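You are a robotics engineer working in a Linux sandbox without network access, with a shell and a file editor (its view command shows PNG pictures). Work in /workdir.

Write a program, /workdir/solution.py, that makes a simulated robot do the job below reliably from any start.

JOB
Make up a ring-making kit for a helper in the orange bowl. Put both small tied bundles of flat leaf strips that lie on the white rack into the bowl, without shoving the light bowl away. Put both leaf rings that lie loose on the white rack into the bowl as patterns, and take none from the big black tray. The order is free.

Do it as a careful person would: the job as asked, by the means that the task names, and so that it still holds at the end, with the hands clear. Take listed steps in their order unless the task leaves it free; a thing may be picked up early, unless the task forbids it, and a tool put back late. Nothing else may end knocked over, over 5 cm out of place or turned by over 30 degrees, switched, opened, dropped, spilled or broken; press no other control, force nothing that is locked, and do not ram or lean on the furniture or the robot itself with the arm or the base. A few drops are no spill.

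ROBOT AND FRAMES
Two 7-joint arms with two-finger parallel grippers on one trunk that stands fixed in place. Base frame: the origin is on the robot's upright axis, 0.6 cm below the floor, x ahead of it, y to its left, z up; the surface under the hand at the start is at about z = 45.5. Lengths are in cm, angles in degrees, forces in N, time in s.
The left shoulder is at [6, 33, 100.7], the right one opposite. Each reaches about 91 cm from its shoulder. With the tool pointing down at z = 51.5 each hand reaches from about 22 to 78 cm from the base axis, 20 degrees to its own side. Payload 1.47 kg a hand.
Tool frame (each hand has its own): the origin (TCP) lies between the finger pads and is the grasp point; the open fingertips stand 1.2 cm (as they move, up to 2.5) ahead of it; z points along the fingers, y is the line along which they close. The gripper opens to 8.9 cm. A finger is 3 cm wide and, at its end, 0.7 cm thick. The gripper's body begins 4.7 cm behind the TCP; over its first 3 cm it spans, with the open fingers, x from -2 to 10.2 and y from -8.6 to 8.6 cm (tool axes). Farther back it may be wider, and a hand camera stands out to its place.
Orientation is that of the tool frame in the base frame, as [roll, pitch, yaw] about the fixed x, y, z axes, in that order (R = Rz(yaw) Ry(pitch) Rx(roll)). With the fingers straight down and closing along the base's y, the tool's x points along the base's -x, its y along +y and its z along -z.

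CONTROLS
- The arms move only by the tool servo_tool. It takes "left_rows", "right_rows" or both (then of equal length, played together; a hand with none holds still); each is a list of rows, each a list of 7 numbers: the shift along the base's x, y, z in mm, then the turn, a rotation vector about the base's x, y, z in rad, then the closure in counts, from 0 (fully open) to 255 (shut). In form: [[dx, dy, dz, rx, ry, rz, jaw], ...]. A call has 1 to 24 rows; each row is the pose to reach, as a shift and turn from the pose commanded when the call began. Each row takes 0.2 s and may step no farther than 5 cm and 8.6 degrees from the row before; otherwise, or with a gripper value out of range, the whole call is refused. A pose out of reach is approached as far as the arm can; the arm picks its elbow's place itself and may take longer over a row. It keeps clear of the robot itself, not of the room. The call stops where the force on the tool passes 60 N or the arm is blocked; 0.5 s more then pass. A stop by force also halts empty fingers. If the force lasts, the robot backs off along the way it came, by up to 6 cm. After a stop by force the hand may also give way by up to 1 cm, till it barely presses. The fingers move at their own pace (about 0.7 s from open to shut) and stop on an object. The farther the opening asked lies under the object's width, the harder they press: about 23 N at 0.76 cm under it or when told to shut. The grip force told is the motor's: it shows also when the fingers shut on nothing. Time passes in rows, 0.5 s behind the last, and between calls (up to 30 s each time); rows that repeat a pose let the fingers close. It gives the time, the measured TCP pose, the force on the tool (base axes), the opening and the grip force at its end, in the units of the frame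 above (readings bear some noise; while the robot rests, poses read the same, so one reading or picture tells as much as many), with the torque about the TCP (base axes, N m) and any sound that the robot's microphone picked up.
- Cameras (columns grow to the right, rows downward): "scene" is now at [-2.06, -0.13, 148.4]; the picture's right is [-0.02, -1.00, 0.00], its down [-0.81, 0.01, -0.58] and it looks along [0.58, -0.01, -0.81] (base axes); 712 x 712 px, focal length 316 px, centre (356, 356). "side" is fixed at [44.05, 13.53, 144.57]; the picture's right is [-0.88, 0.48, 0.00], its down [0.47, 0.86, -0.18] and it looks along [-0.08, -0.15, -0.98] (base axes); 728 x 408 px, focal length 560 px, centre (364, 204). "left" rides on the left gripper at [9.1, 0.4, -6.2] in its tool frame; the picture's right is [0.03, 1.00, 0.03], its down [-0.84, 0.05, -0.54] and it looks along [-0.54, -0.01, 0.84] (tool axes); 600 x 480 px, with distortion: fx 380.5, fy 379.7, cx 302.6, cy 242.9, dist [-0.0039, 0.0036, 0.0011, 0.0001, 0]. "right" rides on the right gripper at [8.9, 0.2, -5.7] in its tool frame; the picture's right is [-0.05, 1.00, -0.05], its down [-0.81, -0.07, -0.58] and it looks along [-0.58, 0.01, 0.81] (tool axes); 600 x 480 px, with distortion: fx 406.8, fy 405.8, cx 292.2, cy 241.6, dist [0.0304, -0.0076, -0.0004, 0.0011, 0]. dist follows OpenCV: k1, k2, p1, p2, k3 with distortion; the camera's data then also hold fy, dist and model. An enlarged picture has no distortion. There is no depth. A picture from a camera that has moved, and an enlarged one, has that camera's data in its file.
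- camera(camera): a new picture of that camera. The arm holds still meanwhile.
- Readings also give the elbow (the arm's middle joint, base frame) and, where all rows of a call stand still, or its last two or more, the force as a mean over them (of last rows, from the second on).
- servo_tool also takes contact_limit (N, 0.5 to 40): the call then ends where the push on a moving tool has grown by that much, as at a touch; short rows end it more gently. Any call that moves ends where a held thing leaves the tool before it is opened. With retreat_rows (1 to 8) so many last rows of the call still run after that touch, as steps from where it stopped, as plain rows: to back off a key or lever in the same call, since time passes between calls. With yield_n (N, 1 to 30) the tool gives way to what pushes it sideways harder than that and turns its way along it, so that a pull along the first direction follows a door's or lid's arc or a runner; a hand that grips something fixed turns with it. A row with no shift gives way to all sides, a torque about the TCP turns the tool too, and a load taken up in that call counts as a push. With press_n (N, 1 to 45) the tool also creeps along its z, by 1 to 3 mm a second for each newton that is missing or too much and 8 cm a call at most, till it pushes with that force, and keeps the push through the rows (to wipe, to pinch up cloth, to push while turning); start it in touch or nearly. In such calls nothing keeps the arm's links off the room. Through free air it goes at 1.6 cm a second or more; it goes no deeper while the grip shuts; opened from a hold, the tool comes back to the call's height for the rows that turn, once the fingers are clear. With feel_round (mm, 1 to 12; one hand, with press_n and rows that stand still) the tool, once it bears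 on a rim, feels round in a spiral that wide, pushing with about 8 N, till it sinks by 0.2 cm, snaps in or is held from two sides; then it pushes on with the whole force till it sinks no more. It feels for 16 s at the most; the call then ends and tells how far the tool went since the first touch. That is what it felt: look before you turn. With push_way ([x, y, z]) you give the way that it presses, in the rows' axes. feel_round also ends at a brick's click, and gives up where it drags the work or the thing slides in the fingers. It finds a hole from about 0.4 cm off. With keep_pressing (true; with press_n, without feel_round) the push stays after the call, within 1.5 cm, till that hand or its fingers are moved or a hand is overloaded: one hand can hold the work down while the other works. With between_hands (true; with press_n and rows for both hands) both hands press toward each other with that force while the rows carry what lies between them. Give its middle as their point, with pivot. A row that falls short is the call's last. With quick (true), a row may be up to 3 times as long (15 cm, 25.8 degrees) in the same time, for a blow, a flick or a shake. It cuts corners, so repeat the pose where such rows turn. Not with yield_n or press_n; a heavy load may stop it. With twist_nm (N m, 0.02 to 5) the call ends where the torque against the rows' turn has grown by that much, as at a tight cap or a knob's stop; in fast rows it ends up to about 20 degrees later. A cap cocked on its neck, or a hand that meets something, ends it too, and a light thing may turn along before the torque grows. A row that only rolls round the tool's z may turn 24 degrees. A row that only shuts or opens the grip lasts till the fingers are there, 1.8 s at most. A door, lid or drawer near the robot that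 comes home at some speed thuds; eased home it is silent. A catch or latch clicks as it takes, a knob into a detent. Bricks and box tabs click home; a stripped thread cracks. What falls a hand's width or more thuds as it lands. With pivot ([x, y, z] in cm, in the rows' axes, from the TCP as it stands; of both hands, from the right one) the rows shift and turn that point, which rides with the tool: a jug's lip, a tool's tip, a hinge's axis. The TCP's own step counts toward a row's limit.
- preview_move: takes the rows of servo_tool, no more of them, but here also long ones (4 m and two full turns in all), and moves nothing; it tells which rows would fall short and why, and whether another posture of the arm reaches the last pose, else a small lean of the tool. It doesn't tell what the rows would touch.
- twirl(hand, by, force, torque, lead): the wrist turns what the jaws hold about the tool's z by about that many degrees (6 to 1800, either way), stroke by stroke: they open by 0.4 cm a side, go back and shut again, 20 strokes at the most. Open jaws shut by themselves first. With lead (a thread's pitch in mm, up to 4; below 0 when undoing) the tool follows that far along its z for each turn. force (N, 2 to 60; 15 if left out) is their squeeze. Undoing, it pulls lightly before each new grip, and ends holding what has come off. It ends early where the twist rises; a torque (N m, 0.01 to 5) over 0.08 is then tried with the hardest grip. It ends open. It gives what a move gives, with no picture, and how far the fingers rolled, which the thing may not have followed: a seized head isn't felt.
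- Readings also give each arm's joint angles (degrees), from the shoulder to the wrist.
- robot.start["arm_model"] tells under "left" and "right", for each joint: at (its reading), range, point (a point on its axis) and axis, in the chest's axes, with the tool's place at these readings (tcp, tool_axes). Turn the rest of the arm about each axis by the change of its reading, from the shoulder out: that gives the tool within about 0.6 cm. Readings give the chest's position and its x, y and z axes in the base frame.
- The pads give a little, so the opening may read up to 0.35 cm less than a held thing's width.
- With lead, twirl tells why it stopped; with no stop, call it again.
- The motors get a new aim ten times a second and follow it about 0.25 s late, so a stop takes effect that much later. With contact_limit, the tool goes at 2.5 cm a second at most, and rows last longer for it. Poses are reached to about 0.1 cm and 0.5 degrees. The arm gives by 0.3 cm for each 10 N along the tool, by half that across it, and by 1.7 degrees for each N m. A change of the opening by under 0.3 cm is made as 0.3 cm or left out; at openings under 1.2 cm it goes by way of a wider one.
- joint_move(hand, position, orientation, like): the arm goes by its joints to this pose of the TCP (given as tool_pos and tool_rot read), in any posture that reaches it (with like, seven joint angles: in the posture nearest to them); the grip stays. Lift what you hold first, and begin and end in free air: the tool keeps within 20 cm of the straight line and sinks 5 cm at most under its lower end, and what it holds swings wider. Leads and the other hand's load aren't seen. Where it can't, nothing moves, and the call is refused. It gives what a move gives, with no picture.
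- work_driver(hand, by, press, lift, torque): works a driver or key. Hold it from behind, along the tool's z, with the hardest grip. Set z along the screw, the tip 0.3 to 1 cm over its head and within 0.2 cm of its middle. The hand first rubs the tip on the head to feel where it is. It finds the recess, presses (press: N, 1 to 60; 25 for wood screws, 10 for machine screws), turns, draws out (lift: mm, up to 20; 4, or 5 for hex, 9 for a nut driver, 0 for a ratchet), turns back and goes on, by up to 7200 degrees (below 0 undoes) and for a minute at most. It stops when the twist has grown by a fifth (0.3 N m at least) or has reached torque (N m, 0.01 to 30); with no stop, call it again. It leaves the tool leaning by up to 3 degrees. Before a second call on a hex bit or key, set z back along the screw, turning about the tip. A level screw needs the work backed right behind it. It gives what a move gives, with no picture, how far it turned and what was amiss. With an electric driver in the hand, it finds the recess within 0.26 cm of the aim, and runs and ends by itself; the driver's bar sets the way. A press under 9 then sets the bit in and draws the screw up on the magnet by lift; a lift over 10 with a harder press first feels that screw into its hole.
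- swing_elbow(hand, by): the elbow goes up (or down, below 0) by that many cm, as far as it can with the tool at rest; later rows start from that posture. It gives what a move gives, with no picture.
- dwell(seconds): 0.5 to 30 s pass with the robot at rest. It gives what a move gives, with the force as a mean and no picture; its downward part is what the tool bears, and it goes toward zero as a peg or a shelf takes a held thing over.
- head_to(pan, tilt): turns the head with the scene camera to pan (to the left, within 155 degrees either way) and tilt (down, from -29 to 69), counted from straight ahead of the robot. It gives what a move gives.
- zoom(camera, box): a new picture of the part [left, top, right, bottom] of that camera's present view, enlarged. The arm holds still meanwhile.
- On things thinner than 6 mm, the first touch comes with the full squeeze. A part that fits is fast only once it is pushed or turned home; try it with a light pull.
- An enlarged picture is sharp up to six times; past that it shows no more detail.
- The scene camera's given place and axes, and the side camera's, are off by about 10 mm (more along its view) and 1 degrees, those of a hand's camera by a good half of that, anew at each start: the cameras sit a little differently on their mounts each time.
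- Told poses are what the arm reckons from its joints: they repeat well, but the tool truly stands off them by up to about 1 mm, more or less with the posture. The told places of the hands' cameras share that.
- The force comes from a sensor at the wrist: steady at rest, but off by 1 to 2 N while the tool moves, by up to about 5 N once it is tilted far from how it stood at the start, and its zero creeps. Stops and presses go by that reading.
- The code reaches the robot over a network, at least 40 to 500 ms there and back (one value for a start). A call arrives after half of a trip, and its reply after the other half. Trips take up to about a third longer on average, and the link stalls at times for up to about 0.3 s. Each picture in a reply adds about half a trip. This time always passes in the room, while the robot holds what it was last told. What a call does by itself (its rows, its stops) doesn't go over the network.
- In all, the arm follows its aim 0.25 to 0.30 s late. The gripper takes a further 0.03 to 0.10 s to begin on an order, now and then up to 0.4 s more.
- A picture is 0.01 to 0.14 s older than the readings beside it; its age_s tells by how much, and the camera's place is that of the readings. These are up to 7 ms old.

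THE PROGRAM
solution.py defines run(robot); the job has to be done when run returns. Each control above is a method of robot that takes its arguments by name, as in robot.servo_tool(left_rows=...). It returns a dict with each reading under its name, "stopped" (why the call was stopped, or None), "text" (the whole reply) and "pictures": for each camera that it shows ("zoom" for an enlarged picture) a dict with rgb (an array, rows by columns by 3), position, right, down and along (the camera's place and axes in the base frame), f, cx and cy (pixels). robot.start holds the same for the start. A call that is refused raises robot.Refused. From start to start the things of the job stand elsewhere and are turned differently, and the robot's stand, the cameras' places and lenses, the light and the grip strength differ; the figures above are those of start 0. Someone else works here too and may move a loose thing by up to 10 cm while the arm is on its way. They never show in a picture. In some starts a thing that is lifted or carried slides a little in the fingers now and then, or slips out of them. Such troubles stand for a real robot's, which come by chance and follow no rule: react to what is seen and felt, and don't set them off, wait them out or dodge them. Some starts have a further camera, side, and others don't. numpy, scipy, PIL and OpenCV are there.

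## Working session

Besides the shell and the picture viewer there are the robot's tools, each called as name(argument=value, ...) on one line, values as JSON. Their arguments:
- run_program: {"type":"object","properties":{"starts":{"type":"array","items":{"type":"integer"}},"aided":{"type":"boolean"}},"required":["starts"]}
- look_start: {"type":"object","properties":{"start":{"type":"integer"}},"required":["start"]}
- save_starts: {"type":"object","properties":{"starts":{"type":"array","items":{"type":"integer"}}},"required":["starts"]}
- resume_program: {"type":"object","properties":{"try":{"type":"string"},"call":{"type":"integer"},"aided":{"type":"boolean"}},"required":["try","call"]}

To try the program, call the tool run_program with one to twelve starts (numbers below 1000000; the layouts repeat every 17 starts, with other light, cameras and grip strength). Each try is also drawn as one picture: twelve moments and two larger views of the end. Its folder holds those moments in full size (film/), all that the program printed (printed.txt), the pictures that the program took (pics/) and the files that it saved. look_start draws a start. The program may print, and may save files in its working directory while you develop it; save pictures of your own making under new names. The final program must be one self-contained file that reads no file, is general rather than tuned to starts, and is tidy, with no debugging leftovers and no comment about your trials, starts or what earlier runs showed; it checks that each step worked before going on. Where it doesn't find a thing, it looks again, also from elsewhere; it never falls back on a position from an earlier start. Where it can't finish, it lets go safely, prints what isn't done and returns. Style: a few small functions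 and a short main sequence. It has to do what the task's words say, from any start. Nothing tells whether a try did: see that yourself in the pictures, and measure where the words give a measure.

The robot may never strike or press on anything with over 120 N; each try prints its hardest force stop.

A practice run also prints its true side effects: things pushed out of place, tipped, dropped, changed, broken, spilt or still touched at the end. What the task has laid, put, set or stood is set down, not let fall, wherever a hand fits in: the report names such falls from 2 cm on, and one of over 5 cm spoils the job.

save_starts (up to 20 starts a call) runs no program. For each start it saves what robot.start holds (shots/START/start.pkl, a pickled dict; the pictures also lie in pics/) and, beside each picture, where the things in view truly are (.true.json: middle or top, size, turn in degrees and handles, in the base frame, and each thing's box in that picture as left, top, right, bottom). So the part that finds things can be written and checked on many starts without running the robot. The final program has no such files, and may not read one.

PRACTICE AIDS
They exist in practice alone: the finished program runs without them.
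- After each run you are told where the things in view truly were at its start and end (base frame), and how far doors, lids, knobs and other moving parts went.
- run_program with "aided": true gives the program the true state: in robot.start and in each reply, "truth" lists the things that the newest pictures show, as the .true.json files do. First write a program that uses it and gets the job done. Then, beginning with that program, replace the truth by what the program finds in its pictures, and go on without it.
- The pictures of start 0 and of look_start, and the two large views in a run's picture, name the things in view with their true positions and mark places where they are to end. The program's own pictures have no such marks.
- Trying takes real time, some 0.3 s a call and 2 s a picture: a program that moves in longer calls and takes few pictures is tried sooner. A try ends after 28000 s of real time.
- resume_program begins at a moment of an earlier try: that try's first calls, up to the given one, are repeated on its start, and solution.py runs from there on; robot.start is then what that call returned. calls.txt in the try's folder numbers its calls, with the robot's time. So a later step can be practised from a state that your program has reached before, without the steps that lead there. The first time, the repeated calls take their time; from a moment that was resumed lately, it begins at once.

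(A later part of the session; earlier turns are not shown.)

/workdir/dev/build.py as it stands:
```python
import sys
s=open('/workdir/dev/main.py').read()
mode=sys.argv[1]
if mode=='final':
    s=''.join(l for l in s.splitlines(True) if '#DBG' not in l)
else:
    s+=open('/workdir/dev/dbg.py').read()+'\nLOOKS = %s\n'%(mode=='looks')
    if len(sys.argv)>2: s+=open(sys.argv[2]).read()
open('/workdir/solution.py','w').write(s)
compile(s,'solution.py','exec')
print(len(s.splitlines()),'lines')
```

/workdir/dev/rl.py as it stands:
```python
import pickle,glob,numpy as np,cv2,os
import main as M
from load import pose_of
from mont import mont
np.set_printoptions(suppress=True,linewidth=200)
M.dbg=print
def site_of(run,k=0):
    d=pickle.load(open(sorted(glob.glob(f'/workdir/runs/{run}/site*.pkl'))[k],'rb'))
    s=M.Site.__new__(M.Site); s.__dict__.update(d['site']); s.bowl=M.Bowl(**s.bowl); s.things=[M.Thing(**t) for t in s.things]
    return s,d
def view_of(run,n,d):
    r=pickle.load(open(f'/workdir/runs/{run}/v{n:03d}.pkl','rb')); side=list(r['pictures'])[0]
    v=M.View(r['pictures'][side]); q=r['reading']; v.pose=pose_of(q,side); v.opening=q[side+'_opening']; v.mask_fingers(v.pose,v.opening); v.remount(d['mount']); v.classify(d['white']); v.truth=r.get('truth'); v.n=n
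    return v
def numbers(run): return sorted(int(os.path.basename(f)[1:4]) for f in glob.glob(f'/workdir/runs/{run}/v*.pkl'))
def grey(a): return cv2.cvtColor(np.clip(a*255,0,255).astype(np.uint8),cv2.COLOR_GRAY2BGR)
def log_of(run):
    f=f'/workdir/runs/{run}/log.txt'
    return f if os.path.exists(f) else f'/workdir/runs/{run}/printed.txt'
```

```bash
cd /workdir; sed -n 820,1210p dev/main.py
```

```text
    for rise, detour in itertools.product((0, 1.5, 3, 5, 9, 14), (0, -0.3, 0.3, -0.6, 0.6, -1, 1)):
        stops = np.array([start, (start + end) / 2 + detour * corner, end])
        stops[:, 2] = np.maximum(stops[:, 2], min(start[2], end[2]) + rise)
        if site.clearance(steps(stops, 1.5), shape).min() > enough:
            return [*stops, end]
    raise OutOfReach(f"the {arm.side} hand's way is barred")


def best_way(arm, site, poses, costs, hovers, shape):
    """The index of the cheapest pose that the arm can get to, and the stops up to the place over it.
    Poses like those that were tried in vain cost more."""
    def like(pose):
        return 3 * np.all(abs(wrap(poses - pose)) < [3, 3, 3, 25, 8, 8], axis=1)

    costs = costs + arm.strain(poses) + arm.strain(hovers) / 2 + sum(map(like, arm.tried))
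    for _ in range(12):
        best = np.argmin(costs)
        if not costs[best] < HOPELESS:
            break
        dbg("plan", poses[best].round(1), "cost", costs[best].round(2), "strain", arm.strain(poses[best]).round(2), "twist", arm.twist(poses[best]).round()) #DBG
        with contextlib.suppress(OutOfReach):
            stops = route(arm, site, hovers[best], shape)
            if arm.can_go([*stops, poses[best]]):
                arm.tried.append(poses[best])
                return best, stops
        costs += like(poses[best])
        costs[best] = np.inf
    raise OutOfReach("no clear way for this hand")


def crowding(clearance):
    return np.where(clearance < 0.45, np.inf, 4 * np.maximum(1.4 - clearance, 0) ** 2)


def grips(thing, holds):
    """For some holds (tool angles and a shift along the thing), the poses that straddle it
    with the fingertips just off what it rests on, and the openings for them."""
    poses = np.c_[thing.centre + holds[:, 3:] * turn(thing.angles)[:, 0], holds[:, :3]]
    axes = tool_axes(poses)
    openings = np.ptp(axes[..., 1] @ thing.points().T, axis=1) + 1.25
    lowest = 2.4 * axes[:, 2, 2] - 1.5 * abs(axes[:, 2, 0]) - (openings / 2 + 0.7) * abs(axes[:, 2, 1])
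    wanted = (0.9 if thing.kind == "ring" else 0.5) - thing.size[2] / 2
    return backed_off(poses, (lowest - wanted) / axes[:, 2, 2]), openings


def plan_grip(arm, site, thing):
    """The hold, opening and way for taking a thing firmly and without touching its neighbours."""
    spins = (0, 180) if thing.kind == "bundle" else (90, 270) if thing.angles[1] else np.arange(0, 360, 15)
    shifts = np.linspace(-4, 4, 7) if thing.kind == "bundle" else [0]
    holds = lattice(thing.angles[0] + spins, np.arange(-12, 13, 3), np.arange(-30, 43, 6), shifts)
    holds = holds[abs(holds[:, 1]) * (abs(holds[:, 2]) / 10 + abs(holds[:, 3])) < 25]  # rolled pads let a thing pivot
    poses, openings = grips(thing, holds)
    costs = abs(holds[:, 1] / 9.5) ** 3 + (holds[:, 2] / 22) ** 2 + (holds[:, 3] / 3.5) ** 2
    for i in np.flatnonzero(arm.strain(poses) < HOPELESS):
        way = backed_off(poses[i], [0, 2, 4, HOVER])
        costs[i] += crowding(min(site.clearance(way, hand_shape(openings[i])).min(),
                                 site.clearance(way[2:], Load(thing, poses[i]).shape()).min()))
    best, stops = best_way(arm, site, poses, costs, backed_off(poses, 2 * HOVER), hand_shape(FULL_OPENING))
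    dbg("grip clearance", site.clearance(backed_off(poses[best], [0, 2, 4, HOVER]), hand_shape(openings[best])).round(2), "opening", openings[best].round(2), "shift", holds[best, 3].round(1)) #DBG
    return holds[best], openings[best], stops


def plan_drag(arm, site, thing):
    """For a thing that is hemmed in: the pose of the shut fingers on it, the way there, and the shift to more room."""
    shifts = np.array([length * unit(way) for length, way in lattice((2, 3.5, 5), np.arange(0, 360, 15))])
    outline = (thing.points() - thing.centre) * [1, -1, -1]
    room = np.array([site.clearance(np.linspace(thing.centre, thing.centre + shift, 6) @ np.eye(3, 6), outline)
                     for shift in shifts])
    gains = np.where(room.min(1) > room[:, 0] - 0.1, room[:, -1] - room[:, 0] + np.minimum(shifts @ site.back, 0), 0)
    if room[0, 0] > 3.5 or gains.max() < 0.5:
        raise OutOfReach("there is no more room nearby")
    shift = shifts[np.argmax(gains)]
    over = thing.centre + (thing.size[2] / 2 + tip_lead(0) + 0.3) * UP
    ways = lattice(np.arange(0, 360, 15), (0, 0.7, 1.4))
    poses = np.c_[over + ways[:, 1:] * shift / np.linalg.norm(shift), ways[:, :1] * [1, 0, 0]]
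    costs = 2 * ways[:, 1] + crowding(np.minimum(*(site.clearance(poses + np.r_[step, 0, 0, 0], hand_shape(0))
                                                   for step in (0 * shift, shift))))
    best, stops = best_way(arm, site, poses, costs, backed_off(poses, 2 * HOVER), hand_shape(FULL_OPENING))
    dbg("drag", shift.round(1), "room", room[np.argmax(gains)].round(1), "offset", ways[best]) #DBG
    return poses[best], stops, shift


def ring_slots(site, ring, toward):
    """Places with their costs: best on the bowl's bottom, to either side of a heading from its middle."""
    for share, side in lattice((0.8, 1.15, 1.7), np.arange(-180, 180, 12)):
        centre = site.bowl.top + share * ring.size[0] * unit(toward + side)
        slot = replace(ring, centre=centre).resting(site, site.things)
        for spin in range(0, 360, 15):
            yield replace(slot, angles=ring.angles + [spin, 0, 0]), abs(abs(side) - 48) / 25


def bundle_slots(site, bundle, toward):
    """Places with their costs: beside the bowl's middle, one end at the foot of the wall
    and the other, best toward a heading, over the rings and on the rim."""
    length, width, height = bundle.size
    for turned, side, gap, flatter in lattice(np.arange(-180, 180, 5), (-1, 1), np.arange(1, 3, 0.2), (0, 0.4)):
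        foot, rim = np.sqrt(np.maximum((np.array([0.77, 0.96]) * site.bowl.radius) ** 2 - (gap + width) ** 2, 1))
        rise = 0.565 * (1 - flatter) * (site.bowl.top[2] - site.floor)
        slope, heading = np.arctan(rise / (foot + rim)), toward + turned
        ahead = (length * np.cos(slope) - height * np.sin(slope)) / 2 - foot
        slot = replace(bundle, centre=site.bowl.top + ahead * unit(heading) + side * (gap + width / 2) * unit(heading + 90),
                       angles=np.array([heading, 0, np.degrees(slope)])).resting(site, site.things)
        cost = gap + flatter + abs(turned) / 90 + np.linalg.norm(slot.centre - bundle.centre) / 20
        for angles in (slot.angles, slot.angles * [1, 1, -1] + [180, 0, 0]):
            yield replace(slot, angles=angles), cost


@dataclass
class Load:
    """A thing in the fingers, by how it lay and the pose in which it was taken."""
    thing: Thing
    pose: np.ndarray

    def carried_to(self, pose):
        spin = turn(pose[3:]) @ turn(self.pose[3:]).T
        return replace(self.thing, centre=pose[:3] + spin @ (self.thing.centre - self.pose[:3]),
                       angles=angles_of(spin @ turn(self.thing.angles)))

    def on_tool(self, scale=1):
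        """Its points in the tool frame."""
        return (replace(self.thing, size=self.thing.size * scale).points() - self.pose[:3]) @ tool_axes(self.pose)

    def shape(self):
        return np.concatenate([hand_shape(self.thing.size[1]), self.on_tool()])

    def poses_for(self, slots, slack):
        """The poses that bring it just over the slots. With slack, the tool stands up by so many degrees."""
        angles = angles_of(turn([slot.angles for slot in slots]) @ turn(self.thing.angles).T @ turn(self.pose[3:]))
        eased = np.clip(angles, np.negative(slack), slack)
        poses = np.c_[[slot.centre for slot in slots], angles - eased]
        poses[:, :3] -= tool_axes(poses) @ ((self.thing.centre - self.pose[:3]) @ tool_axes(self.pose))
        length, width, _ = self.thing.size
        poses[:, 2] += 0.15 + length / 40 + width / 2 * np.radians(np.linalg.norm(eased, axis=1))
        return poses


def carrying_lift(site, thing):
    """How far a thing has to rise to pass over the bowl's rim and what stands out of it."""
    top = max([site.bowl.top[2], *(other.points()[:, 2].max() for other in site.things)])
    return max(top + 2.5 - thing.points()[:, 2].min(), 1)


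def carrying_pose(site, load, pose):
    return raised(pose, pose[2] + carrying_lift(site, load.carried_to(pose)))


def plan_release(arm, site, load):
    """The pose in the bowl for what the hand holds, the way there, and the thing as it will lie."""
    toward = bearing(site.bowl.top - arm.shoulder) - 100 * arm.sign
    slots_for, slack = (ring_slots, (0, 10, 14)) if load.thing.kind == "ring" else (bundle_slots, (0, 18, 0))
    slots, costs = zip(*slots_for(site, load.thing, toward))
    poses, slots = np.r_[load.poses_for(slots, 0), load.poses_for(slots, slack)], 2 * slots
    heights = np.array([slot.centre[2] for slot in slots])
    costs = (np.r_[costs, np.add(costs, 0.6)] + 3 * (heights - heights.min()) + (poses[:, 5] / 45) ** 2
             + abs(arm.twist(poses) - arm.twist(arm.pose)) / 150
             + crowding(site.clearance(poses, hand_shape(load.thing.size[1] + 0.7))))
    hovers = poses + np.outer([carrying_lift(site, slot) for slot in slots], [0, 0, 1, 0, 0, 0])
    best, stops = best_way(arm, site, poses, costs, hovers, load.shape())
    dbg("release", (slots[best].centre - site.bowl.top).round(2), slots[best].angles.round(), "toward", toward.round(), "clear", site.clearance(poses[best:best+1], hand_shape(load.thing.size[1] + 0.7)).round(2)) #DBG
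    return poses[best], stops, slots[best]


# ---------------------------------------------------------------- the job

def close_look(arm, site, thing):
    """The thing as the hand sees it on its way down."""
    view, bowl = arm.picture(), site.bowl
    site.follow_bowl([view])
    seen = refind(view, site.without(thing), thing)
    dbg_thing("close look", seen) #DBG
    if seen.score < 0.4 or max(np.linalg.norm([seen.centre - thing.centre, site.bowl.top - bowl.top], axis=1)) > 1.2:
        raise Trouble(f"the {thing.kind} or the bowl is no longer where it was")
    return seen


def pick(arm, site, thing):
    """Close the fingers on a thing, checking on the way down that it still lies there."""
    hold, opening, stops = plan_grip(arm, site.without(thing), thing)
    arm.go(*stops, opening=opening)
    for distance in (HOVER, HOVER / 2, 0):
        seen = close_look(arm, site, thing)
        arm.go(backed_off(grips(seen, hold[None])[0][0], distance), contact_limit=4)
    for share in GRIPS[thing.kind]:
        arm.squeeze(share * thing.size[1])
        if arm.holds() and arm.read("opening") < opening - 0.5 and arm.read("grip_force") < HARDEST_GRIP[thing.kind]:
            break
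        arm.set_fingers(opening)
    else:
        raise Trouble(f"the fingers got no proper hold of the {thing.kind}")
    if thing.kind == "bundle" and arm.read("opening") < seen.size[1:].mean():
        seen = replace(seen, size=seen.size[[0, 2, 1]]).resting(site)  # it lies on its narrow side
    site.things.remove(thing)
    return Load(seen, arm.pose)


def draw_clear(arm, site, thing):
    """Slide a thing into the open with the shut fingertips, so that the next try can take it."""
    pose, stops, shift = plan_drag(arm, site.without(thing), thing)
    arm.go(*stops, opening=FULL_OPENING)
    close_look(arm, site, thing)
    arm.set_fingers(0)
    arm.go(pose, contact_limit=4)
    arm.go(*6 * [pose], press_n=SLIDING_PUSH[thing.kind])
    arm.go(arm.pose + np.r_[shift, 0, 0, 0], step=0.5, press_n=SLIDING_PUSH[thing.kind])
    raise Trouble(f"the {thing.kind} had to be drawn into the open")


def take_next(arm, site):
    """Pick up the next thing: the rings from far to near, since they go under the bundles,
    then the bundles from near to far, which makes room beside the tray."""
    loose = sorted((thing for thing in site.things if not site.contains(thing)),
                   key=lambda thing: site.from_bowl(thing.centre) * (-1 if thing.kind == "ring" else 1))
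    if not loose:
        raise Trouble(f"no further {site.missing()[0]} shows on the rack")
    for kind, action, thing in itertools.product(SIZES, (pick, draw_clear), loose):
        with contextlib.suppress(OutOfReach):
            if thing.kind == kind:
                return action(arm, site, thing)
    raise OutOfReach(f"the {arm.side} hand has no clear way to what is left")


def in_hand(arm, site, load, view):
    """Whether the load is felt in the fingers or, since a ring may be too soft for that, seen there."""
    view.discount_bowl(site.bowl)
    wall = arm.pose[:3] + load.on_tool([0.95, 0.95, 0.5]) @ tool_axes(arm.pose).T
    leaf, seen = sample(view.layers, view.project(wall[None]))[0].T
    dbg("   in hand", round(float(seen @ (leaf > 0.03) / max(seen.sum(), 1)), 2)) #DBG
    return arm.holds() or (load.thing.kind == "ring" and seen @ (leaf > 0.03) > 0.75 * seen.sum())


def check_hold(arm, site, load, view):
    """Make sure that the load is still in the fingers, and that a bundle lies in them as planned."""
    if not in_hand(arm, site, load, view):
        raise Trouble(f"the {load.thing.kind} has left the fingers")
    if load.thing.kind == "bundle":
        expected = load.carried_to(arm.pose)
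        seen = refind(view, site, expected, freely=True)
        dbg("   hold", round(seen.score, 2), (seen.centre - expected.centre).round(1), (seen.angles - expected.angles).round()) #DBG
        shift, swing = np.linalg.norm([seen.centre - expected.centre, seen.angles - expected.angles], axis=1)
        if seen.score < 0.4 or shift > 2.2 or swing > 15:
            raise Trouble("the bundle has shifted in the fingers")


def bowl_shift(arm, site, load):
    """How far the bowl under the loaded hand has moved, seen from higher up if need be."""
    bowl, views = site.bowl, []
    for rise in (0, 16):
        arm.withdraw(arm.pose[2] + rise)
        views.append(arm.picture())
        if site.follow_bowl(views):
            dbg_truth(arm, "over bowl") #DBG
            check_hold(arm, site, load, views[-1])
            return site.bowl.top - bowl.top
    raise Trouble("the bowl is not under the hand")


def carry(arm, site, load):
    """Bring the load to just over its place in the bowl, checking on the way down that the bowl still stands there."""
    arm.go(carrying_pose(site, load, arm.pose), step=1.5)
    check_hold(arm, site, load, arm.picture())
    dbg_truth(arm, "lifted") #DBG
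    for _ in range(4):
        pose, stops, slot = plan_release(arm, site, load)
        arm.go(*stops, step=CARRYING_STEP)
        shift = bowl_shift(arm, site, load)
        if np.linalg.norm(shift) < 1:
            bowl, (over, pose) = site.bowl, [stops[-1], pose] + np.r_[shift, 0, 0, 0]
            arm.go(over, step=CARRYING_STEP)
            arm.go(np.r_[(over + pose)[:3] / 2, pose[3:]], contact_limit=3)
            site.follow_bowl([arm.picture()], close_up=True)
            if np.linalg.norm(site.bowl.top - bowl.top) < 1.5:
                return pose, replace(slot, centre=slot.centre + shift)
            arm.go(over, step=CARRYING_STEP)
    raise Trouble("the bowl does not stay in its place")


def set_down(arm, pose, width):
    """Lower the load to a pose, or till it touches just over it, let go and draw the hand out."""
    try:
        arm.go(pose, contact_limit=3)
    except Trouble:
        if np.linalg.norm(arm.pose[:3] - pose[:3]) > 2:
            raise
    dbg_look(arm, "lowered") #DBG
    arm.set_fingers(max(width, arm.read("opening")) + 0.7)
    arm.go(backed_off(arm.pose, 4), step=1)
    arm.withdraw(pose[2] + 12)


def check_bowl(arm, site, laid):
    """See from two sides that a thing lies in the bowl, and note how it and its like have settled."""
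    views = [arm.look(site.bowl.top + 32 * UP + shift * site.back, site.bowl.top - 3 * UP, 100) for shift in (-8, 8)]
    site.follow_bowl(views)
    site.things.append(laid)
    for thing in [laid, *site.without(laid).in_bowl(laid.kind)]:
        site.things.remove(thing)
        seen = settle(views, site, thing, freely=thing.kind == "bundle")
        dbg_thing("in bowl", seen) #DBG
        if seen.score < 0.4 or not site.contains(seen):
            raise Trouble(f"a {thing.kind} does not show in the bowl where it was laid")
        site.things.append(seen)


def transfer(arm, site):
    """Move one thing into the bowl; if that fails with the thing in hand, put it back."""
    load = take_next(arm, site)
    try:
        pose, laid = carry(arm, site, load)
        set_down(arm, pose, laid.size[1])
    except Trouble:
        arm.withdraw(carrying_pose(site, load, arm.pose)[2] + 2)
        if in_hand(arm, site, load, arm.picture()):
            arm.go(*route(arm, site, carrying_pose(site, load, load.pose), load.shape()), step=CARRYING_STEP)
            set_down(arm, load.pose, load.thing.size[1])
        raise
    check_bowl(arm, site, laid)
    arm.tried.clear()


def outlooks(bowl, heading, attempt):
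    """The camera's places and aims for a survey of the rack between the bowl and the tray; each attempt has its own."""
    ways, foot = np.array([back_of(bowl, heading), unit(heading)]), bowl.top - 0.65 * bowl.radius * UP
    over = foot + SURVEY_HEIGHT * UP + 3 * unit(137 * attempt) * (attempt > 0)
    return [(over + eye @ ways, foot + aim @ ways, twist) for eye, aim, twist in SURVEY]


def find_workplace(robot, arms):
    """Spot the bowl and the tray with the head camera, then survey the rack with the nearer hand, which goes first."""
    for attempt, pan in enumerate((None, 0, 35, -35, 70, -70)):
        for arm in arms:
            arm.park()
        if pan is not None:
            robot.head_to(pan=pan, tilt=60)
        view = View(robot.camera(camera="scene")["pictures"]["scene"])
        view.classify(view.white())
        bowl = spot_bowl(view, 49)
        if bowl:
            rim, heading = spot_tray(view, bowl)
            survey = outlooks(bowl, heading, attempt)
            arms.sort(key=lambda arm: max(np.linalg.norm(aim - arm.shoulder) for _, aim, _ in survey[-2:]))
            with contextlib.suppress(Trouble):
                return Site(arms[0].survey(survey), bowl, rim, heading)
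    raise Trouble("the orange bowl and the black tray are not in sight")


def look_again(arms, site, survey, stuck):
    """Free the hand and find the things anew. If it was stuck, change hands if possible and measure the room anew too."""
    arms[0].let_go(site.floor)
    if stuck and np.linalg.norm(site.bowl.top - arms[1].shoulder) < 86:
        arms[0].park()
        arms.reverse()
    views = arms[0].survey(survey)
    if stuck:
        site.measure(views)
    site.update(views)
    dbg_site(site, arms[0]) #DBG


def fill_bowl(arms, site):
    """Move the things one by one, and look again after any trouble."""
    bowl, setbacks, pending = site.bowl, [], None
    dbg_site(site, arms[0]) #DBG
    while site.missing():
        try:
            if pending:
                look_again(arms, site, outlooks(bowl, site.heading, len(setbacks)), isinstance(pending, OutOfReach))
            else:
                transfer(arms[0], site)
            pending = None
        except Trouble as trouble:
            setbacks.append(site.missing())
            if setbacks.count(setbacks[-1]) > PATIENCE:
                raise
            print("Looking again:", trouble)
            pending = trouble


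def run(robot):
    robot = dbg_start(robot) #DBG
    arms, site = [Arm(robot, "left"), Arm(robot, "right")], None
    try:
        site = find_workplace(robot, arms)
        fill_bowl(arms, site)
    except (Trouble, robot.Refused) as trouble:
        print("Stopping:", trouble)
        with contextlib.suppress(Trouble, robot.Refused):
            if site:
                arms[0].let_go(site.floor)
    missing = site.missing() if site else WANTED * list(SIZES)
    print(f"Not in the bowl: {', '.join(missing)}." if missing else "Both rings and both bundles are in the bowl.")
```

```bash
cd /workdir; python3 dev/build.py final; cmp solution.py dev/final_v4.py && echo "identical to v4"; ls runs | tail -20; ls runs/*135* | head -30
```

```text
1188 lines
identical to v4
061_start26
062_start117
062_start34
062_start43
063_start117
064_start117
065_start130
065_start131
065_start132
065_start133
065_start135
065_start136
065_start137
065_start138
065_start139
065_start140
065_start141
066_start130
066_start131
066_start135
runs/065_start135:
calls.txt
film
film.png
pics
printed.txt
solution.py

runs/066_start135:
calls.txt
film
film.png
log.txt
pics
printed.txt
site138.pkl
site200.pkl
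site303.pkl
solution.py
v003.pkl
v006.pkl
v009.pkl
v012.pkl
v015.pkl
v018.pkl
v021.pkl
v024.pkl
v027.pkl
v030.pkl
v033.pkl
```

```bash
cd /workdir; cat dev/build.py; cat dev/dbg.py; cat dev/strip.py; cat dev/ed.py
```

```text
import sys
s=open('/workdir/dev/main.py').read()
mode=sys.argv[1]
if mode=='final':
    s=''.join(l for l in s.splitlines(True) if '#DBG' not in l)
else:
    s+=open('/workdir/dev/dbg.py').read()+'\nLOOKS = %s\n'%(mode=='looks')
    if len(sys.argv)>2: s+=open(sys.argv[2]).read()
open('/workdir/solution.py','w').write(s)
compile(s,'solution.py','exec')
print(len(s.splitlines()),'lines')


# debugging aids
import pickle as _pickle
np.set_printoptions(suppress=True, linewidth=220)
_S = {"truth": [], "log": [], "n": 0, "last": {}}

import builtins as _b
def print(*a):
    with open("log.txt", "a") as f: _b.print(*a, file=f)
    if str(a[0]).startswith(("Looking", "Stopping", "Not in", "Both")): _b.print(*a)

def dbg(*a): print(*a)

class _Spy:
    def __init__(s, robot): s._r = robot; s.start = robot.start; s.Refused = robot.Refused
    def __getattr__(s, name):
        f = getattr(s._r, name)
        def g(**kw):
            r = f(**kw); _S["n"] += 1
            if r.get("pictures"):
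                if "truth" in r: _S["truth"] = r["truth"]
                _pickle.dump(dict(r, reading=_S["last"]), open("v%03d.pkl" % _S["n"], "wb"))
            elif "left_tool_pos" in r or "right_tool_pos" in r: _S["last"] = {k: v for k, v in r.items() if k != "truth"}
            return r
        return g

def dbg_start(robot): return _Spy(robot)

def dbg_move(arm, goal):
    r = arm.reading
    snd = [v for k, v in r.items() if "sound" in k or "hear" in k]
    print("  #%d t%.0f" % (_S["n"], r["clock"]), arm.side[0], goal.round(1), "err %.2f" % np.linalg.norm(arm.pose[:3] - goal[:3]), np.round(arm.read("joint angles")).astype(int), "F", arm.read("wrist_force"), "open", arm.read("opening"), arm.read("grip_force"), r["stopped"] or "", *snd)

def _task():
    return [t for t in _S["truth"] if t["name"] in ("leaf ring", "fresh strip bundle", "orange bowl")]

def dbg_thing(tag, t):
    c = [u for u in _task() if t.kind in u["name"]]
    u = min(c, key=lambda u: np.linalg.norm(u["centre"] - t.centre)) if c else None
    print(tag, "#%d" % _S["n"], t.kind, t.centre.round(2), t.angles.round(), "score %.2f" % t.score, *(("err", (t.centre - u["centre"]).round(2), "yaw", u["yaw"], "tilt", u["tilt"]) if u else ()))

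def dbg_look(arm, tag):
    if not LOOKS: return
    arm.picture(); dbg_truth(arm, tag)

def dbg_truth(arm, tag):
    p = arm.pose[:3]
    print(tag, "#%d" % _S["n"], "tcp", p, *["| %s %s yaw %s tilt %s z %s" % (t["name"][-4:], t["centre"], t["yaw"], t["tilt"], t["foot_top_z"]) for t in _task() if np.linalg.norm((t["centre"] - p)[:2]) < 6])

def dbg_site(site, arm):
    print("SITE", arm.side, "floor %.2f" % site.floor, "bowl", site.bowl.top.round(2), round(site.bowl.radius, 2), "rim", site.rim.round(1), site.heading, "mount", arm.mount.round(2))
    for t in site.things: print("  ", t.kind, t.centre.round(2), t.angles.round(), round(t.score, 2), t.size.round(2))
    d = dict(site.__dict__); d["bowl"] = site.bowl.__dict__; d["things"] = [t.__dict__ for t in site.things]
    _pickle.dump(dict(site=d, mount=arm.mount, white=arm.white, side=arm.side), open("site%03d.pkl" % _S["n"], "wb"))
"""montage of the program's pictures by call number: strip.py out run:call,call ..."""
import sys,glob,numpy as np
from PIL import Image, ImageDraw
rows=[]
for a in sys.argv[2:]:
    run,calls=a.split(':')
    cams=[int(l.split()[0]) for l in open(f'/workdir/runs/{run}/calls.txt') if 'camera' in l]
    pics=[p for p in sorted(glob.glob(f'/workdir/runs/{run}/pics/*.png')) if not p.split('/')[-1].startswith('000')]
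    assert len(cams)==len(pics),(len(cams),len(pics))
    row=[]
    for c in calls.split(','):
        im=Image.open(pics[cams.index(int(c))]).convert('RGB').resize((350,280)); ImageDraw.Draw(im).text((3,3),run[-3:]+' #'+c,fill='red'); row.append(np.array(im))
    rows.append(np.hstack(row))
w=max(r.shape[1] for r in rows)
Image.fromarray(np.vstack([np.pad(r,((0,0),(0,w-r.shape[1]),(0,0))) for r in rows])).save(sys.argv[1])
class Ed:
    def __init__(s,f='/workdir/dev/main.py'): s.f=f; s.s=open(f).read()
    def rep(s,a,b):
        assert s.s.count(a)==1,(s.s.count(a),a)
        s.s=s.s.replace(a,b)
    def cut(s,a,b,new):
        i=s.s.index(a); j=s.s.index(b,i) if b else len(s.s)
        s.s=s.s[:i]+new+s.s[j:]
    def save(s): compile(s.s,'x','exec'); open(s.f,'w').write(s.s)
```

```bash
cd /workdir; cat runs/065_start135/printed.txt; wc -l runs/065_start135/calls.txt; grep -n -i "press\|stop" runs/065_start135/calls.txt | cut -c1-400 | head -20; head -5 runs/065_start135/calls.txt | cut -c1-300
```

```text
Looking again: stopped in row 6 (right hand): the held thing left the tool; the commanded pose is now the measured one
solution.py:953: UserWarning: Gimbal lock detected. Setting third angle to zero since it is not possible to uniquely determine all angles.
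  return raised(pose, pose[2] + carrying_lift(site, load.carried_to(pose)))
Looking again: stopped in row 19 (right hand): the held thing left the tool; the commanded pose is now the measured one
Looking again: the bundle or the bowl is no longer where it was
Looking again: the bundle had to be drawn into the open
Looking again: stopped in row 10 (right hand): the force on the tool passed its limit at 60 N (the readings are from after the stop); the commanded pose is now the measured one
Both rings and both bundles are in the bowl.
399 runs/065_start135/calls.txt
1 2.4 s joint_move
2 4.9 s joint_move
3 5.0 s camera
4 9.8 s servo_tool
5 11.3 s dwell
```

```bash
cd /workdir; cat runs/066_start135/printed.txt; grep -n "drag\|SITE\|Looking\|force" runs/066_start135/log.txt | cut -c1-300 | head -30
```

```text
121:SITE right floor 44.55 bowl [35.3  12.74 50.45] 9.39 rim [ 34.4 -17.4  52.4] 270.0 mount [-0.3  -0.03 -1.4  -0.47  0.17 -0.45]
166:SITE right floor 44.55 bowl [35.29 12.73 50.45] 9.39 rim [ 34.4 -17.4  52.4] 270.0 mount [-0.3  -0.03 -1.4  -0.47  0.17 -0.45]
274:SITE right floor 44.55 bowl [35.3  12.73 50.45] 9.39 rim [ 34.4 -17.4  52.4] 270.0 mount [-0.3  -0.03 -1.4  -0.47  0.17 -0.45]
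378:  #370 t673 r [47.5 -5.5 47.5  4.3  0.2 -0.1] err 1.07 [ 41  70  -4 100  25  10  10] F [0.8, 0.1, 1.3] open 3.32 22.8 stopped in row 2 (right hand): the force on the tool changed by as much as was asked; the commanded pose now lies on the row's line, as far along as the tool got
```

```bash
cd /workdir; awk '{printf "%s:%s:%s  ", $1,$2,substr($4,1,3)} END{print ""}' runs/065_start135/calls.txt | cut -c3000-6500
```

```text
6.5:dwe  213:316.7:cam  214:319.5:pre  215:319.7:pre  216:323.1:ser  217:324.6:dwe  218:324.8:cam  219:325.8:ser  220:327.7:ser  221:329.1:dwe  222:329.3:cam  223:331.2:ser  224:332.5:ser  225:334.0:ser  226:335.5:ser  227:338.4:ser  228:341.3:joi  229:342.7:dwe  230:342.9:cam  231:344.7:ser  232:346.2:dwe  233:346.3:cam  234:347.6:pre  235:350.7:ser  236:352.1:dwe  237:352.3:cam  238:355.7:ser  239:357.2:dwe  240:357.3:cam  241:359.4:ser  242:360.9:dwe  243:361.1:cam  244:362.4:dwe  245:363.5:dwe  246:364.7:dwe  247:367.0:ser  248:369.2:ser  249:370.7:dwe  250:370.9:cam  251:373.3:ser  252:374.7:dwe  253:374.9:cam  254:376.9:ser  255:378.3:dwe  256:378.5:cam  257:380.9:ser  258:382.4:dwe  259:382.5:cam  260:384.5:ser  261:386.0:dwe  262:386.1:cam  263:388.1:ser  264:389.6:dwe  265:389.8:cam  266:391.4:ser  267:392.9:dwe  268:393.1:cam  269:394.9:ser  270:396.4:dwe  271:396.6:cam  272:398.4:ser  273:399.8:dwe  274:400.0:cam  275:401.6:ser  276:403.0:dwe  277:403.2:cam  278:404.7:ser  279:406.2:dwe  280:406.4:cam  281:410.2:pre  282:412.4:ser  283:413.9:dwe  284:414.1:cam  285:415.9:ser  286:421.8:ser  287:423.7:ser  288:426.4:ser  289:428.6:ser  290:431.1:ser  291:432.6:dwe  292:432.8:cam  293:435.4:ser  294:436.8:dwe  295:437.0:cam  296:439.2:ser  297:440.6:dwe  298:440.8:cam  299:443.2:ser  300:444.6:dwe  301:444.8:cam  302:446.6:ser  303:448.1:dwe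  304:448.2:cam  305:450.4:ser  306:451.9:dwe  307:452.0:cam  308:453.8:ser  309:455.2:dwe  310:455.4:cam  311:457.0:ser  312:458.4:dwe  313:458.6:cam  314:461.4:ser  315:462.8:dwe  316:463.0:cam  317:464.7:ser  318:466.2:dwe  319:466.4:cam  320:468.5:ser  321:470.0:dwe  322:470.1:cam  323:474.0:pre  324:477.5:ser  325:478.9:dwe  326:479.1:cam  327:480.9:ser  328:486.8:ser  329:488.7:ser  330:491.1:ser  331:493.4:ser  332:496.7:ser  333:498.2:dwe  334:498.3:cam  335:500.9:ser  336:502.3:dwe  337:502.5:cam  338:504.7:ser  339:506.1:dwe  340:506.3:cam  341:508.7:ser  342:510.2:dwe  343:510.3:cam  344:512.3:ser  345:513.8:dwe  346:514.0:cam  347:515.9:ser  348:517.4:dwe  349:517.6:cam  350:519.1:ser  351:520.6:dwe  352:520.8:cam  353:522.5:ser  354:524.0:dwe  355:524.1:cam  356:525.9:ser  357:527.4:dwe  358:527.5:cam  359:529.1:ser  360:530.6:dwe  361:530.8:cam  362:532.3:ser  363:533.8:dwe  364:533.9:cam  365:537.6:pre  366:542.7:ser  367:544.2:dwe  368:544.4:cam  369:547.8:ser  370:549.2:dwe  371:549.5:cam  372:551.5:ser  373:553.0:dwe  374:553.2:cam  375:555.3:ser  376:556.6:ser  377:557.7:ser  378:558.8:ser  379:561.2:ser  380:562.7:dwe  381:562.8:cam  382:565.5:pre  383:569.8:ser  384:571.2:dwe  385:571.4:cam  386:572.5:ser  387:574.6:ser  388:576.1:dwe  389:576.3:cam  390:578.5:ser  391:579.8:ser  392:581.3:ser  393:582.9:ser  394:586.6:ser  395:588.1:dwe  396:588.2:cam  397:590.2:ser  398:591.6:dwe  399:591.8:cam  
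```

View /workdir/runs/065_start135/film.png

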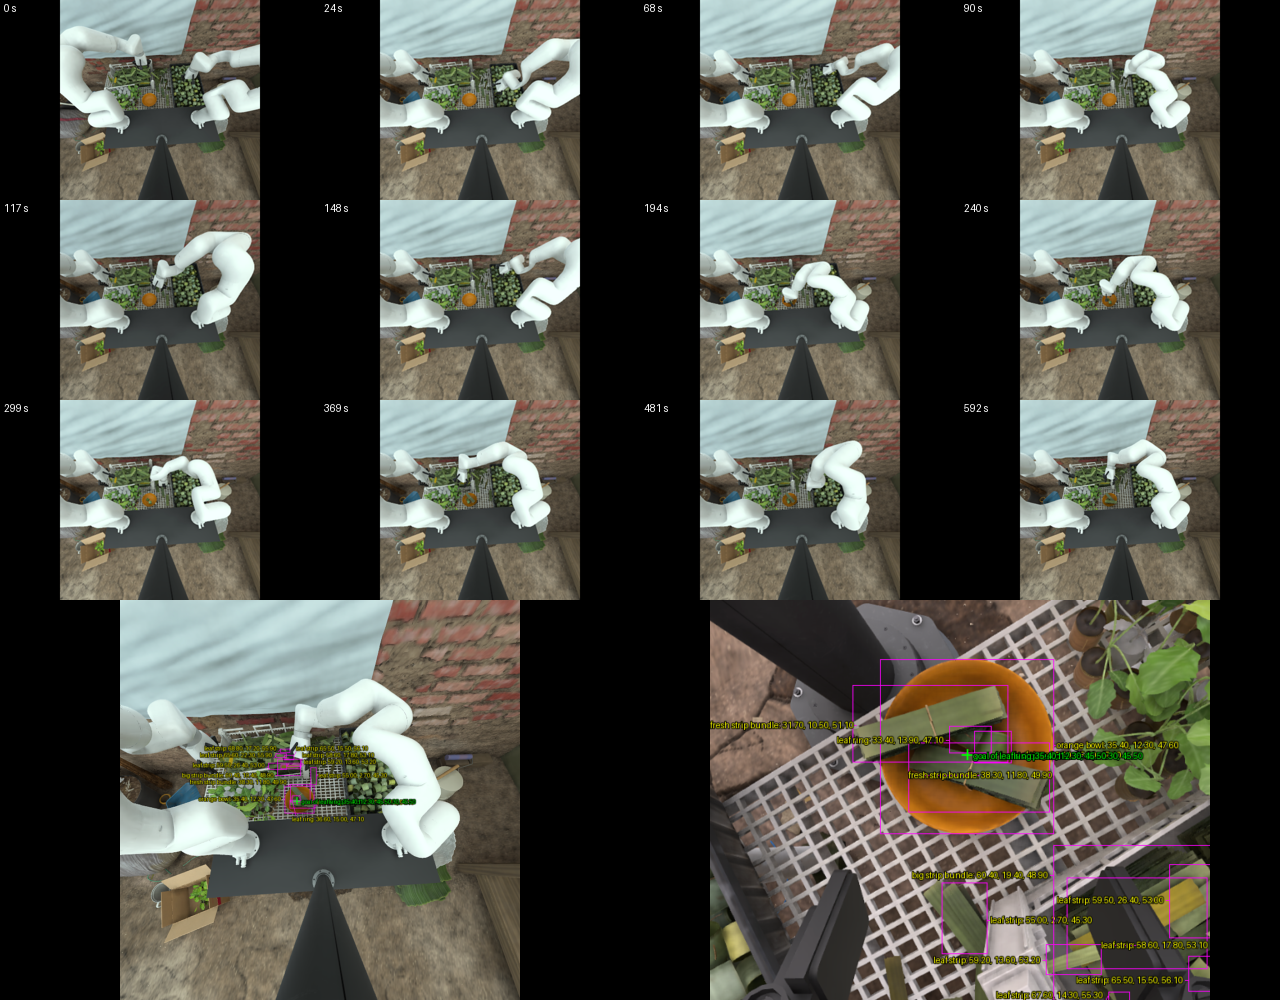

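```bash
cd /workdir; python3 dev/strip.py /tmp/s135.png 065_start135:237,240,243,265 065_start135:284,298,307,310 065_start135:326,340,349,368
```

```text
(no output)
```

View /tmp/s135.png

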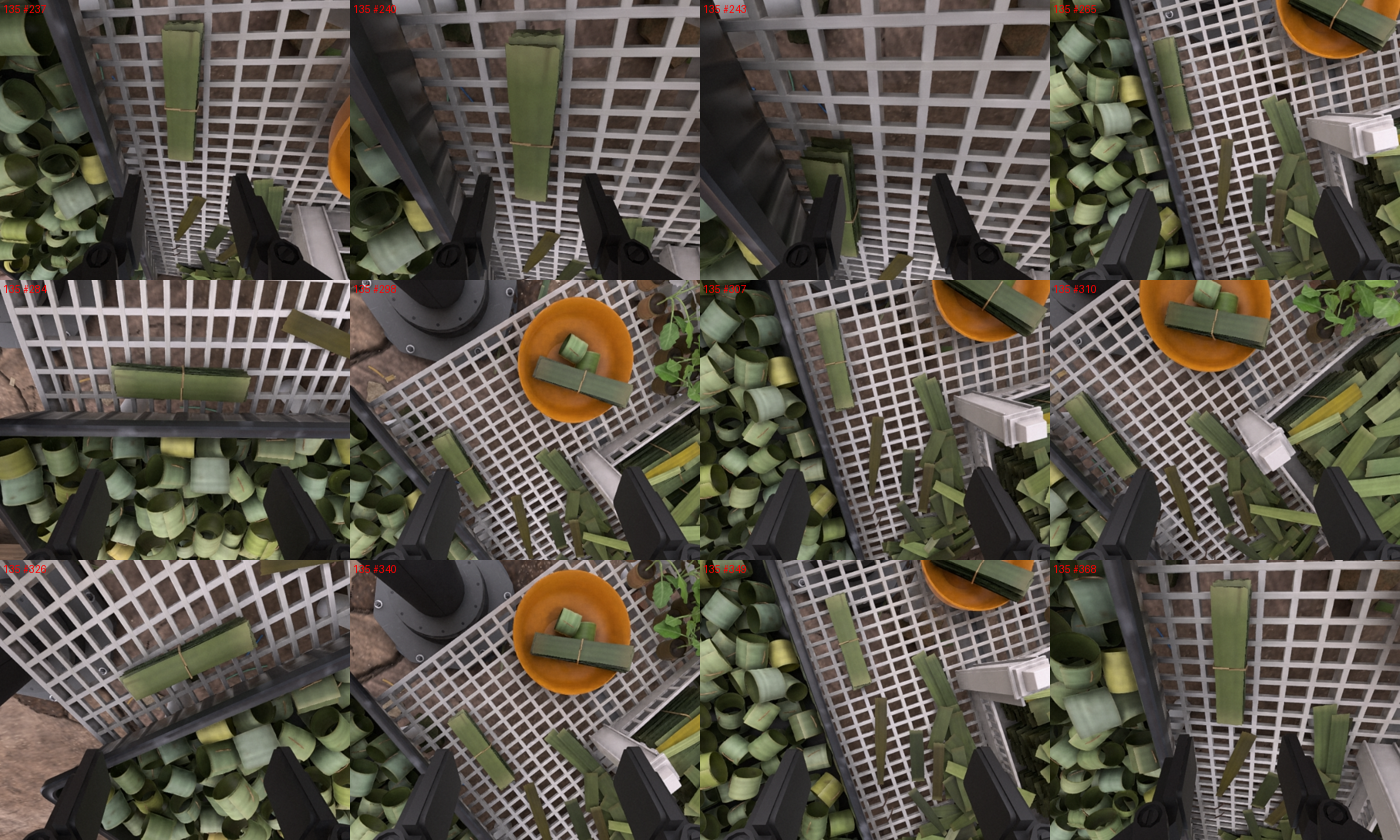

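```bash
cd /workdir; cat dev/exp_wall.py; cat dev/exp_corner.py; cat dev/replan.py; cat dev/stub.py | head -60
```

```text
def wall_grips(ring, holds, depth):
    width, _, height = ring.size
    opening, lean = width / 2 + 0.3, np.copysign(1, holds[:, 2:3])
    upright, slanted = holds[:, :3], np.c_[holds[:, :2], lean * np.maximum(abs(holds[:, 2:3]), 22)]
    stops = []
    for angles, sunk, gap in ((slanted, 0.55, 0.7), (slanted, 0.55, -0.2), (upright, 0.55, -0.2), (upright, depth, -0.2)):
        pose = np.c_[ring.centre + height / 2 * UP + lean * (gap + 0.15 - width / 2) * turn(angles * [1, 0, 0])[..., 0], angles]
        edge = np.c_[-1.5 * lean, holds[:, 3] * (opening / 2 + 0.4), np.full(len(holds), tip_lead(opening) - sunk)]
        pose[:, :3] -= np.einsum("nij,nj->ni", tool_axes(pose), edge)
        stops.append(pose)
    return np.stack(stops, 1), opening


def run(robot):
    T = robot.camera(camera="scene")["truth"] + robot.start["truth"]
    bowl = np.array([t for t in T if t["name"] == "orange bowl"][0]["centre"])
    u = min((t for t in T if t["name"] == "leaf ring"), key=lambda t: np.linalg.norm(t["centre"] - bowl))
    c = np.array(u["centre"]); W, H = min(u["size"][:2]), u["size"][2]
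    arm = Arm(robot, "left" if c[1] > 0 else "right")
    h0 = 180 if bowl[1] > 30 and c[1] > 30 else 90
    if c[1] > 0: h0 -= 180
    def ring(near):
        t = robot.camera(camera=arm.side)["truth"]
        return min((u for u in t if u["name"] == "leaf ring"), key=lambda u: np.linalg.norm(u["centre"] - near))
    arm.swing_to(np.r_[c + 18 * UP, h0, 0, 0.])
    home = c + (bowl - c) * [1, 1, 0] / np.linalg.norm(bowl - c) * SHIFT
    _b.print(arm.side, u["size"])
    rng = np.random.default_rng(0)
    for roll, pitch, side, ex, ey, ez, depth in TRIALS:
        if u["tilt"] > 20: break
        c = np.array(u["centre"]); h = h0 + rng.uniform(-25, 25)
        guess = Thing("ring", c + ex * unit(h) + ey * unit(h + 90) + ez * UP, np.zeros(3), np.array([W, W, H]))
        (way,), opening = wall_grips(guess, np.array([[h, roll, pitch * arm.sign, side]], float), depth)
        s = [roll, pitch, side, (ex, ey, ez), depth, "->"]
        arm.go(backed_off(way[0], 3.25), opening=opening)
        try: arm.go(way[0], contact_limit=3); arm.go(*way[1:], step=0.3, contact_limit=3)
        except Trouble as t: s += ["STOP", (arm.pose - way[-1]).round(1)[[2, 5]]]
        s += ["Fz", arm.read("wrist_force")[2]]
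        try: arm.set_fingers(0)
        except Trouble as t: s += ["LEFT"]
        s += [arm.read("wrist_force")[2], "grip", arm.read("opening"), arm.read("grip_force")]
        p = arm.pose; up = p + [0, 0, 4, 0, 0, 0]; d = np.r_[8 * unit(h0 + 90), 0, 0, 0]
        try: arm.go(up, up + d, up - d, up)
        except Trouble as t: s += ["LOST"]
        u = ring(arm.pose[:3])
        s += [arm.read("opening"), "held", ((u["centre"] - arm.pose[:3]) @ tool_axes(arm.pose)).round(1), u["tilt"], u["size"][:2]]
        p[:2] += (home - u["centre"])[:2]
        try: arm.go(p + [0, 0, 4, 15, 0, 0]); arm.go(p + [0, 0, 0.25, 15, 0, 0], contact_limit=3)
        except Trouble as t: s += ["DOWNSTOP"]
        arm.set_fingers(opening); arm.go(backed_off(arm.pose, 4), step=1)
        u = ring(home); s += ["down", (u["centre"] - home).round(1), u["tilt"]]
        _b.print(*s)

SHIFT = 2
TRIALS = [(0, .01, 1, 0, 0, 0, 1.4), (0, .01, -1, .3, 0, 0, 1.4), (0, .01, 1, -.3, 0, 0, 1.4), (0, .01, -1, 0, .2, 0, 1.4), (0, .01, -1, 0, -.2, 0, 1.4),
          (0, .01, 1, 0, 0, -.3, 1.4), (0, .01, 1, .2, 0, .3, 1.4), (0, .01, 1, 0, 0, 0, 2.0), (0, 10, 1, 0, 0, 0, 1.4), (8, .01, 1, 0, 0, 0, 1.4), (-8, .01, 1, 0, 0, 0, 1.4),
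          (0, 20, 1, 0, 0, 0, 1.1), (0, 30, 1, 0, 0, 0, 1.3), (0, 20, 1, 0, 0, -.2, 1.4)]


def corner_grips(ring, holds, depth):
    width, _, height = ring.size
    opening, slant = width / 2 + 0.3, np.radians(holds[:, 2:3])
    poses = np.c_[ring.centre + (height / 2 - depth) * UP - depth / np.tan(2 * slant) * turn(holds[:, :3] * [1, 0, 0])[..., 0], holds[:, :3]]
    corner = [-1.5, 0, tip_lead(opening)] + holds[:, 3:] * [0, opening / 2 + 0.4, 0]
    poses[:, :3] -= np.einsum("nij,nj->ni", tool_axes(poses), corner)
    return poses, opening


def run(robot):
    T = robot.camera(camera="scene")["truth"] + robot.start["truth"]
    bowl = np.array([t for t in T if t["name"] == "orange bowl"][0]["centre"])
    u = min((t for t in T if t["name"] == "leaf ring"), key=lambda t: np.linalg.norm(t["centre"] - bowl))
    c = np.array(u["centre"]); W, H = min(u["size"][:2]), u["size"][2]
    arm = Arm(robot, "left" if c[1] > 0 else "right")
    h0 = 40 if c[1] > 30 else -20 if c[1] > 0 else -5
    def ring(near):
        t = robot.camera(camera=arm.side)["truth"]
        return min((u for u in t if u["name"] == "leaf ring"), key=lambda u: np.linalg.norm(u["centre"] - near))
    arm.swing_to(np.r_[c + 18 * UP, h0, 0, 20.])
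    home = c + (bowl - c) * [1, 1, 0] / np.linalg.norm(bowl - c) * SHIFT
    _b.print(arm.side, u["size"])
    rng = np.random.default_rng(0)
    for roll, pitch, side, ex, ey, ez in TRIALS:
        if u["tilt"] > 20 or u["centre"][2] > home[2] + 1: break
        c = np.array(u["centre"]); h = h0 + rng.uniform(-15, 0)
        guess = Thing("ring", c + ex * unit(h) + ey * unit(h + 90) + ez * UP, np.zeros(3), np.array([W, W, H]))
        depth = (W - SPARE) * np.sin(np.radians(2 * pitch)) / 2
        (pose,), opening = corner_grips(guess, np.array([[h, roll, pitch, side]], float), depth)
        s = [roll, pitch, side, (ex, ey, ez), "d%.1f" % (depth - ez), "->"]
        arm.go(pose + [0, 0, 3, 0, 0, 0], opening=opening)
        try: arm.go(pose, step=0.3, contact_limit=3)
        except Trouble as t: s += ["STOP", (arm.pose - pose).round(1)[2]]
        s += ["Fz", arm.read("wrist_force")[2]]
        try: arm.set_fingers(0)
        except Trouble as t: s += ["LEFT"]
        s += [arm.read("wrist_force")[2], "grip", arm.read("opening"), arm.read("grip_force")]
        p = arm.pose; up = p + [0, 0, 4, 0, 0, 0]; d = np.r_[8 * unit(h0 + 10), 0, 0, 0]
        try: arm.go(up, up + d, up, up + d, up)
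        except Trouble as t: s += ["LOST"]
        u = ring(arm.pose[:3])
        tip = arm.pose[:3] + tool_axes(arm.pose) @ [-1.5, 0, 2.45]
        s += [arm.read("opening"), "held", ((u["centre"] + H / 2 * UP - tip) @ turn(arm.pose[3:] * [1, 0, 0])).round(1), u["tilt"]]
        p[:2] += (home - u["centre"])[:2]
        try: arm.go(p + [0, 0, 4, 20, 0, 0]); arm.go(p + [0, 0, 0.25, 20, 0, 0], contact_limit=3)
        except Trouble as t: s += ["DOWNSTOP"]
        arm.set_fingers(opening); arm.go(arm.pose + [0, 0, 3, 0, 0, 0], step=1)
        u = ring(home); s += ["down", (u["centre"] - home).round(1)[2], u["tilt"]]
        _b.print(*s)

SHIFT, SPARE = 1, 1.2
TRIALS = [(0, 36, 1, 0, 0, 0), (0, 36, -1, .25, 0, 0), (0, 36, 1, -.25, 0, 0), (0, 36, -1, 0, .25, 0), (0, 36, -1, 0, -.25, 0),
          (0, 36, 1, 0, 0, -.3), (0, 36, 1, 0, 0, .3), (0, 36, 1, 0, 0, -.5), (0, 45, 1, 0, 0, 0), (0, 45, -1, 0, 0, -.2), (0, 28, 1, 0, 0, 0), (0, 28, -1, 0, 0, -.2),
          (10, 36, 1, 0, 0, 0), (-10, 36, 1, 0, 0, 0)]
"""Replay bundle release plans offline from logs."""
from rl import *; import re,sys,time
M.dbg=lambda *a:None
num=lambda s:np.array(s.replace(',',' ').split(),float)
class A(M.Arm):
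    def __init__(s,side,pose):
        s.side=side; s.sign=1 if side=='left' else -1; s.shoulder=np.array([6,33.*s.sign,100.7]); s.tried=[]; s._p=pose
    pose=property(lambda s:s._p)
    def can_go(s,stops): return True
def cases(prefixes):
    for run in sorted(os.path.basename(r) for a in prefixes for r in glob.glob(f'/workdir/runs/{a}*')):
        L=open(log_of(run)).read()
        if 'Looking again' in L or 'Both rings' not in L or not glob.glob(f'/workdir/runs/{run}/site*.pkl'): continue
        site,d=site_of(run); sizes={t.kind:t.size for t in site.things}; inb=[]; poses=[]
        for l in L.splitlines():
            m=re.match(r'(close look|in bowl) #(\d+) (\w+) \[(.*?)\] \[(.*?)\]',l)
            if m:
                t=M.Thing(m[3],num(m[4]),num(m[5]),sizes[m[3]]); t.n=int(m[2])
                if m[1]=='in bowl': inb=[o for o in inb if o.kind!=t.kind or o.n==t.n or np.linalg.norm(o.centre-t.centre)>2]+[t]
                else: seen=t
            m=re.match(r'bowl now \[(.*?)\]',l)
            if m: site.bowl=M.Bowl(num(m[1]),site.bowl.radius)
            m=re.match(r'  #\d+ t\d+ \w \[(.*?)\]',l)
            if m: poses.append(num(m[1]))
            if l.startswith('lifted') and seen.kind=='bundle':
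                site.things=list(inb); yield run,site,A(d['side'],M.carrying_pose(site,M.Load(seen,poses[-2]),poses[-2])),M.Load(seen,poses[-2])
if __name__=='__main__':
    for run,site,arm,load in cases(sys.argv[1:]):
        t0=time.time(); pose,stops,slot=M.plan_release(arm,site,load)
        path=M.steps(np.array(stops),0.3); pts=path[:,None,:3]+load.shape()@M.tool_axes(path).transpose(0,2,1)
        nb=[t for t in site.things if t.kind=='bundle']
        print(run,len(nb),(slot.centre-site.bowl.top).round(1),slot.angles.round(),'gap on the way %.1f'%(nb[0].distance(pts).min() if nb else 9),'%.1fs'%(time.time()-t0))
def run(robot):
    s = robot.start
    print({k: s[k] for k in s if k.startswith("right_") and k.split("_")[1] in ("opening", "grip", "tool", "wrist")}, s.get("stopped"))
```

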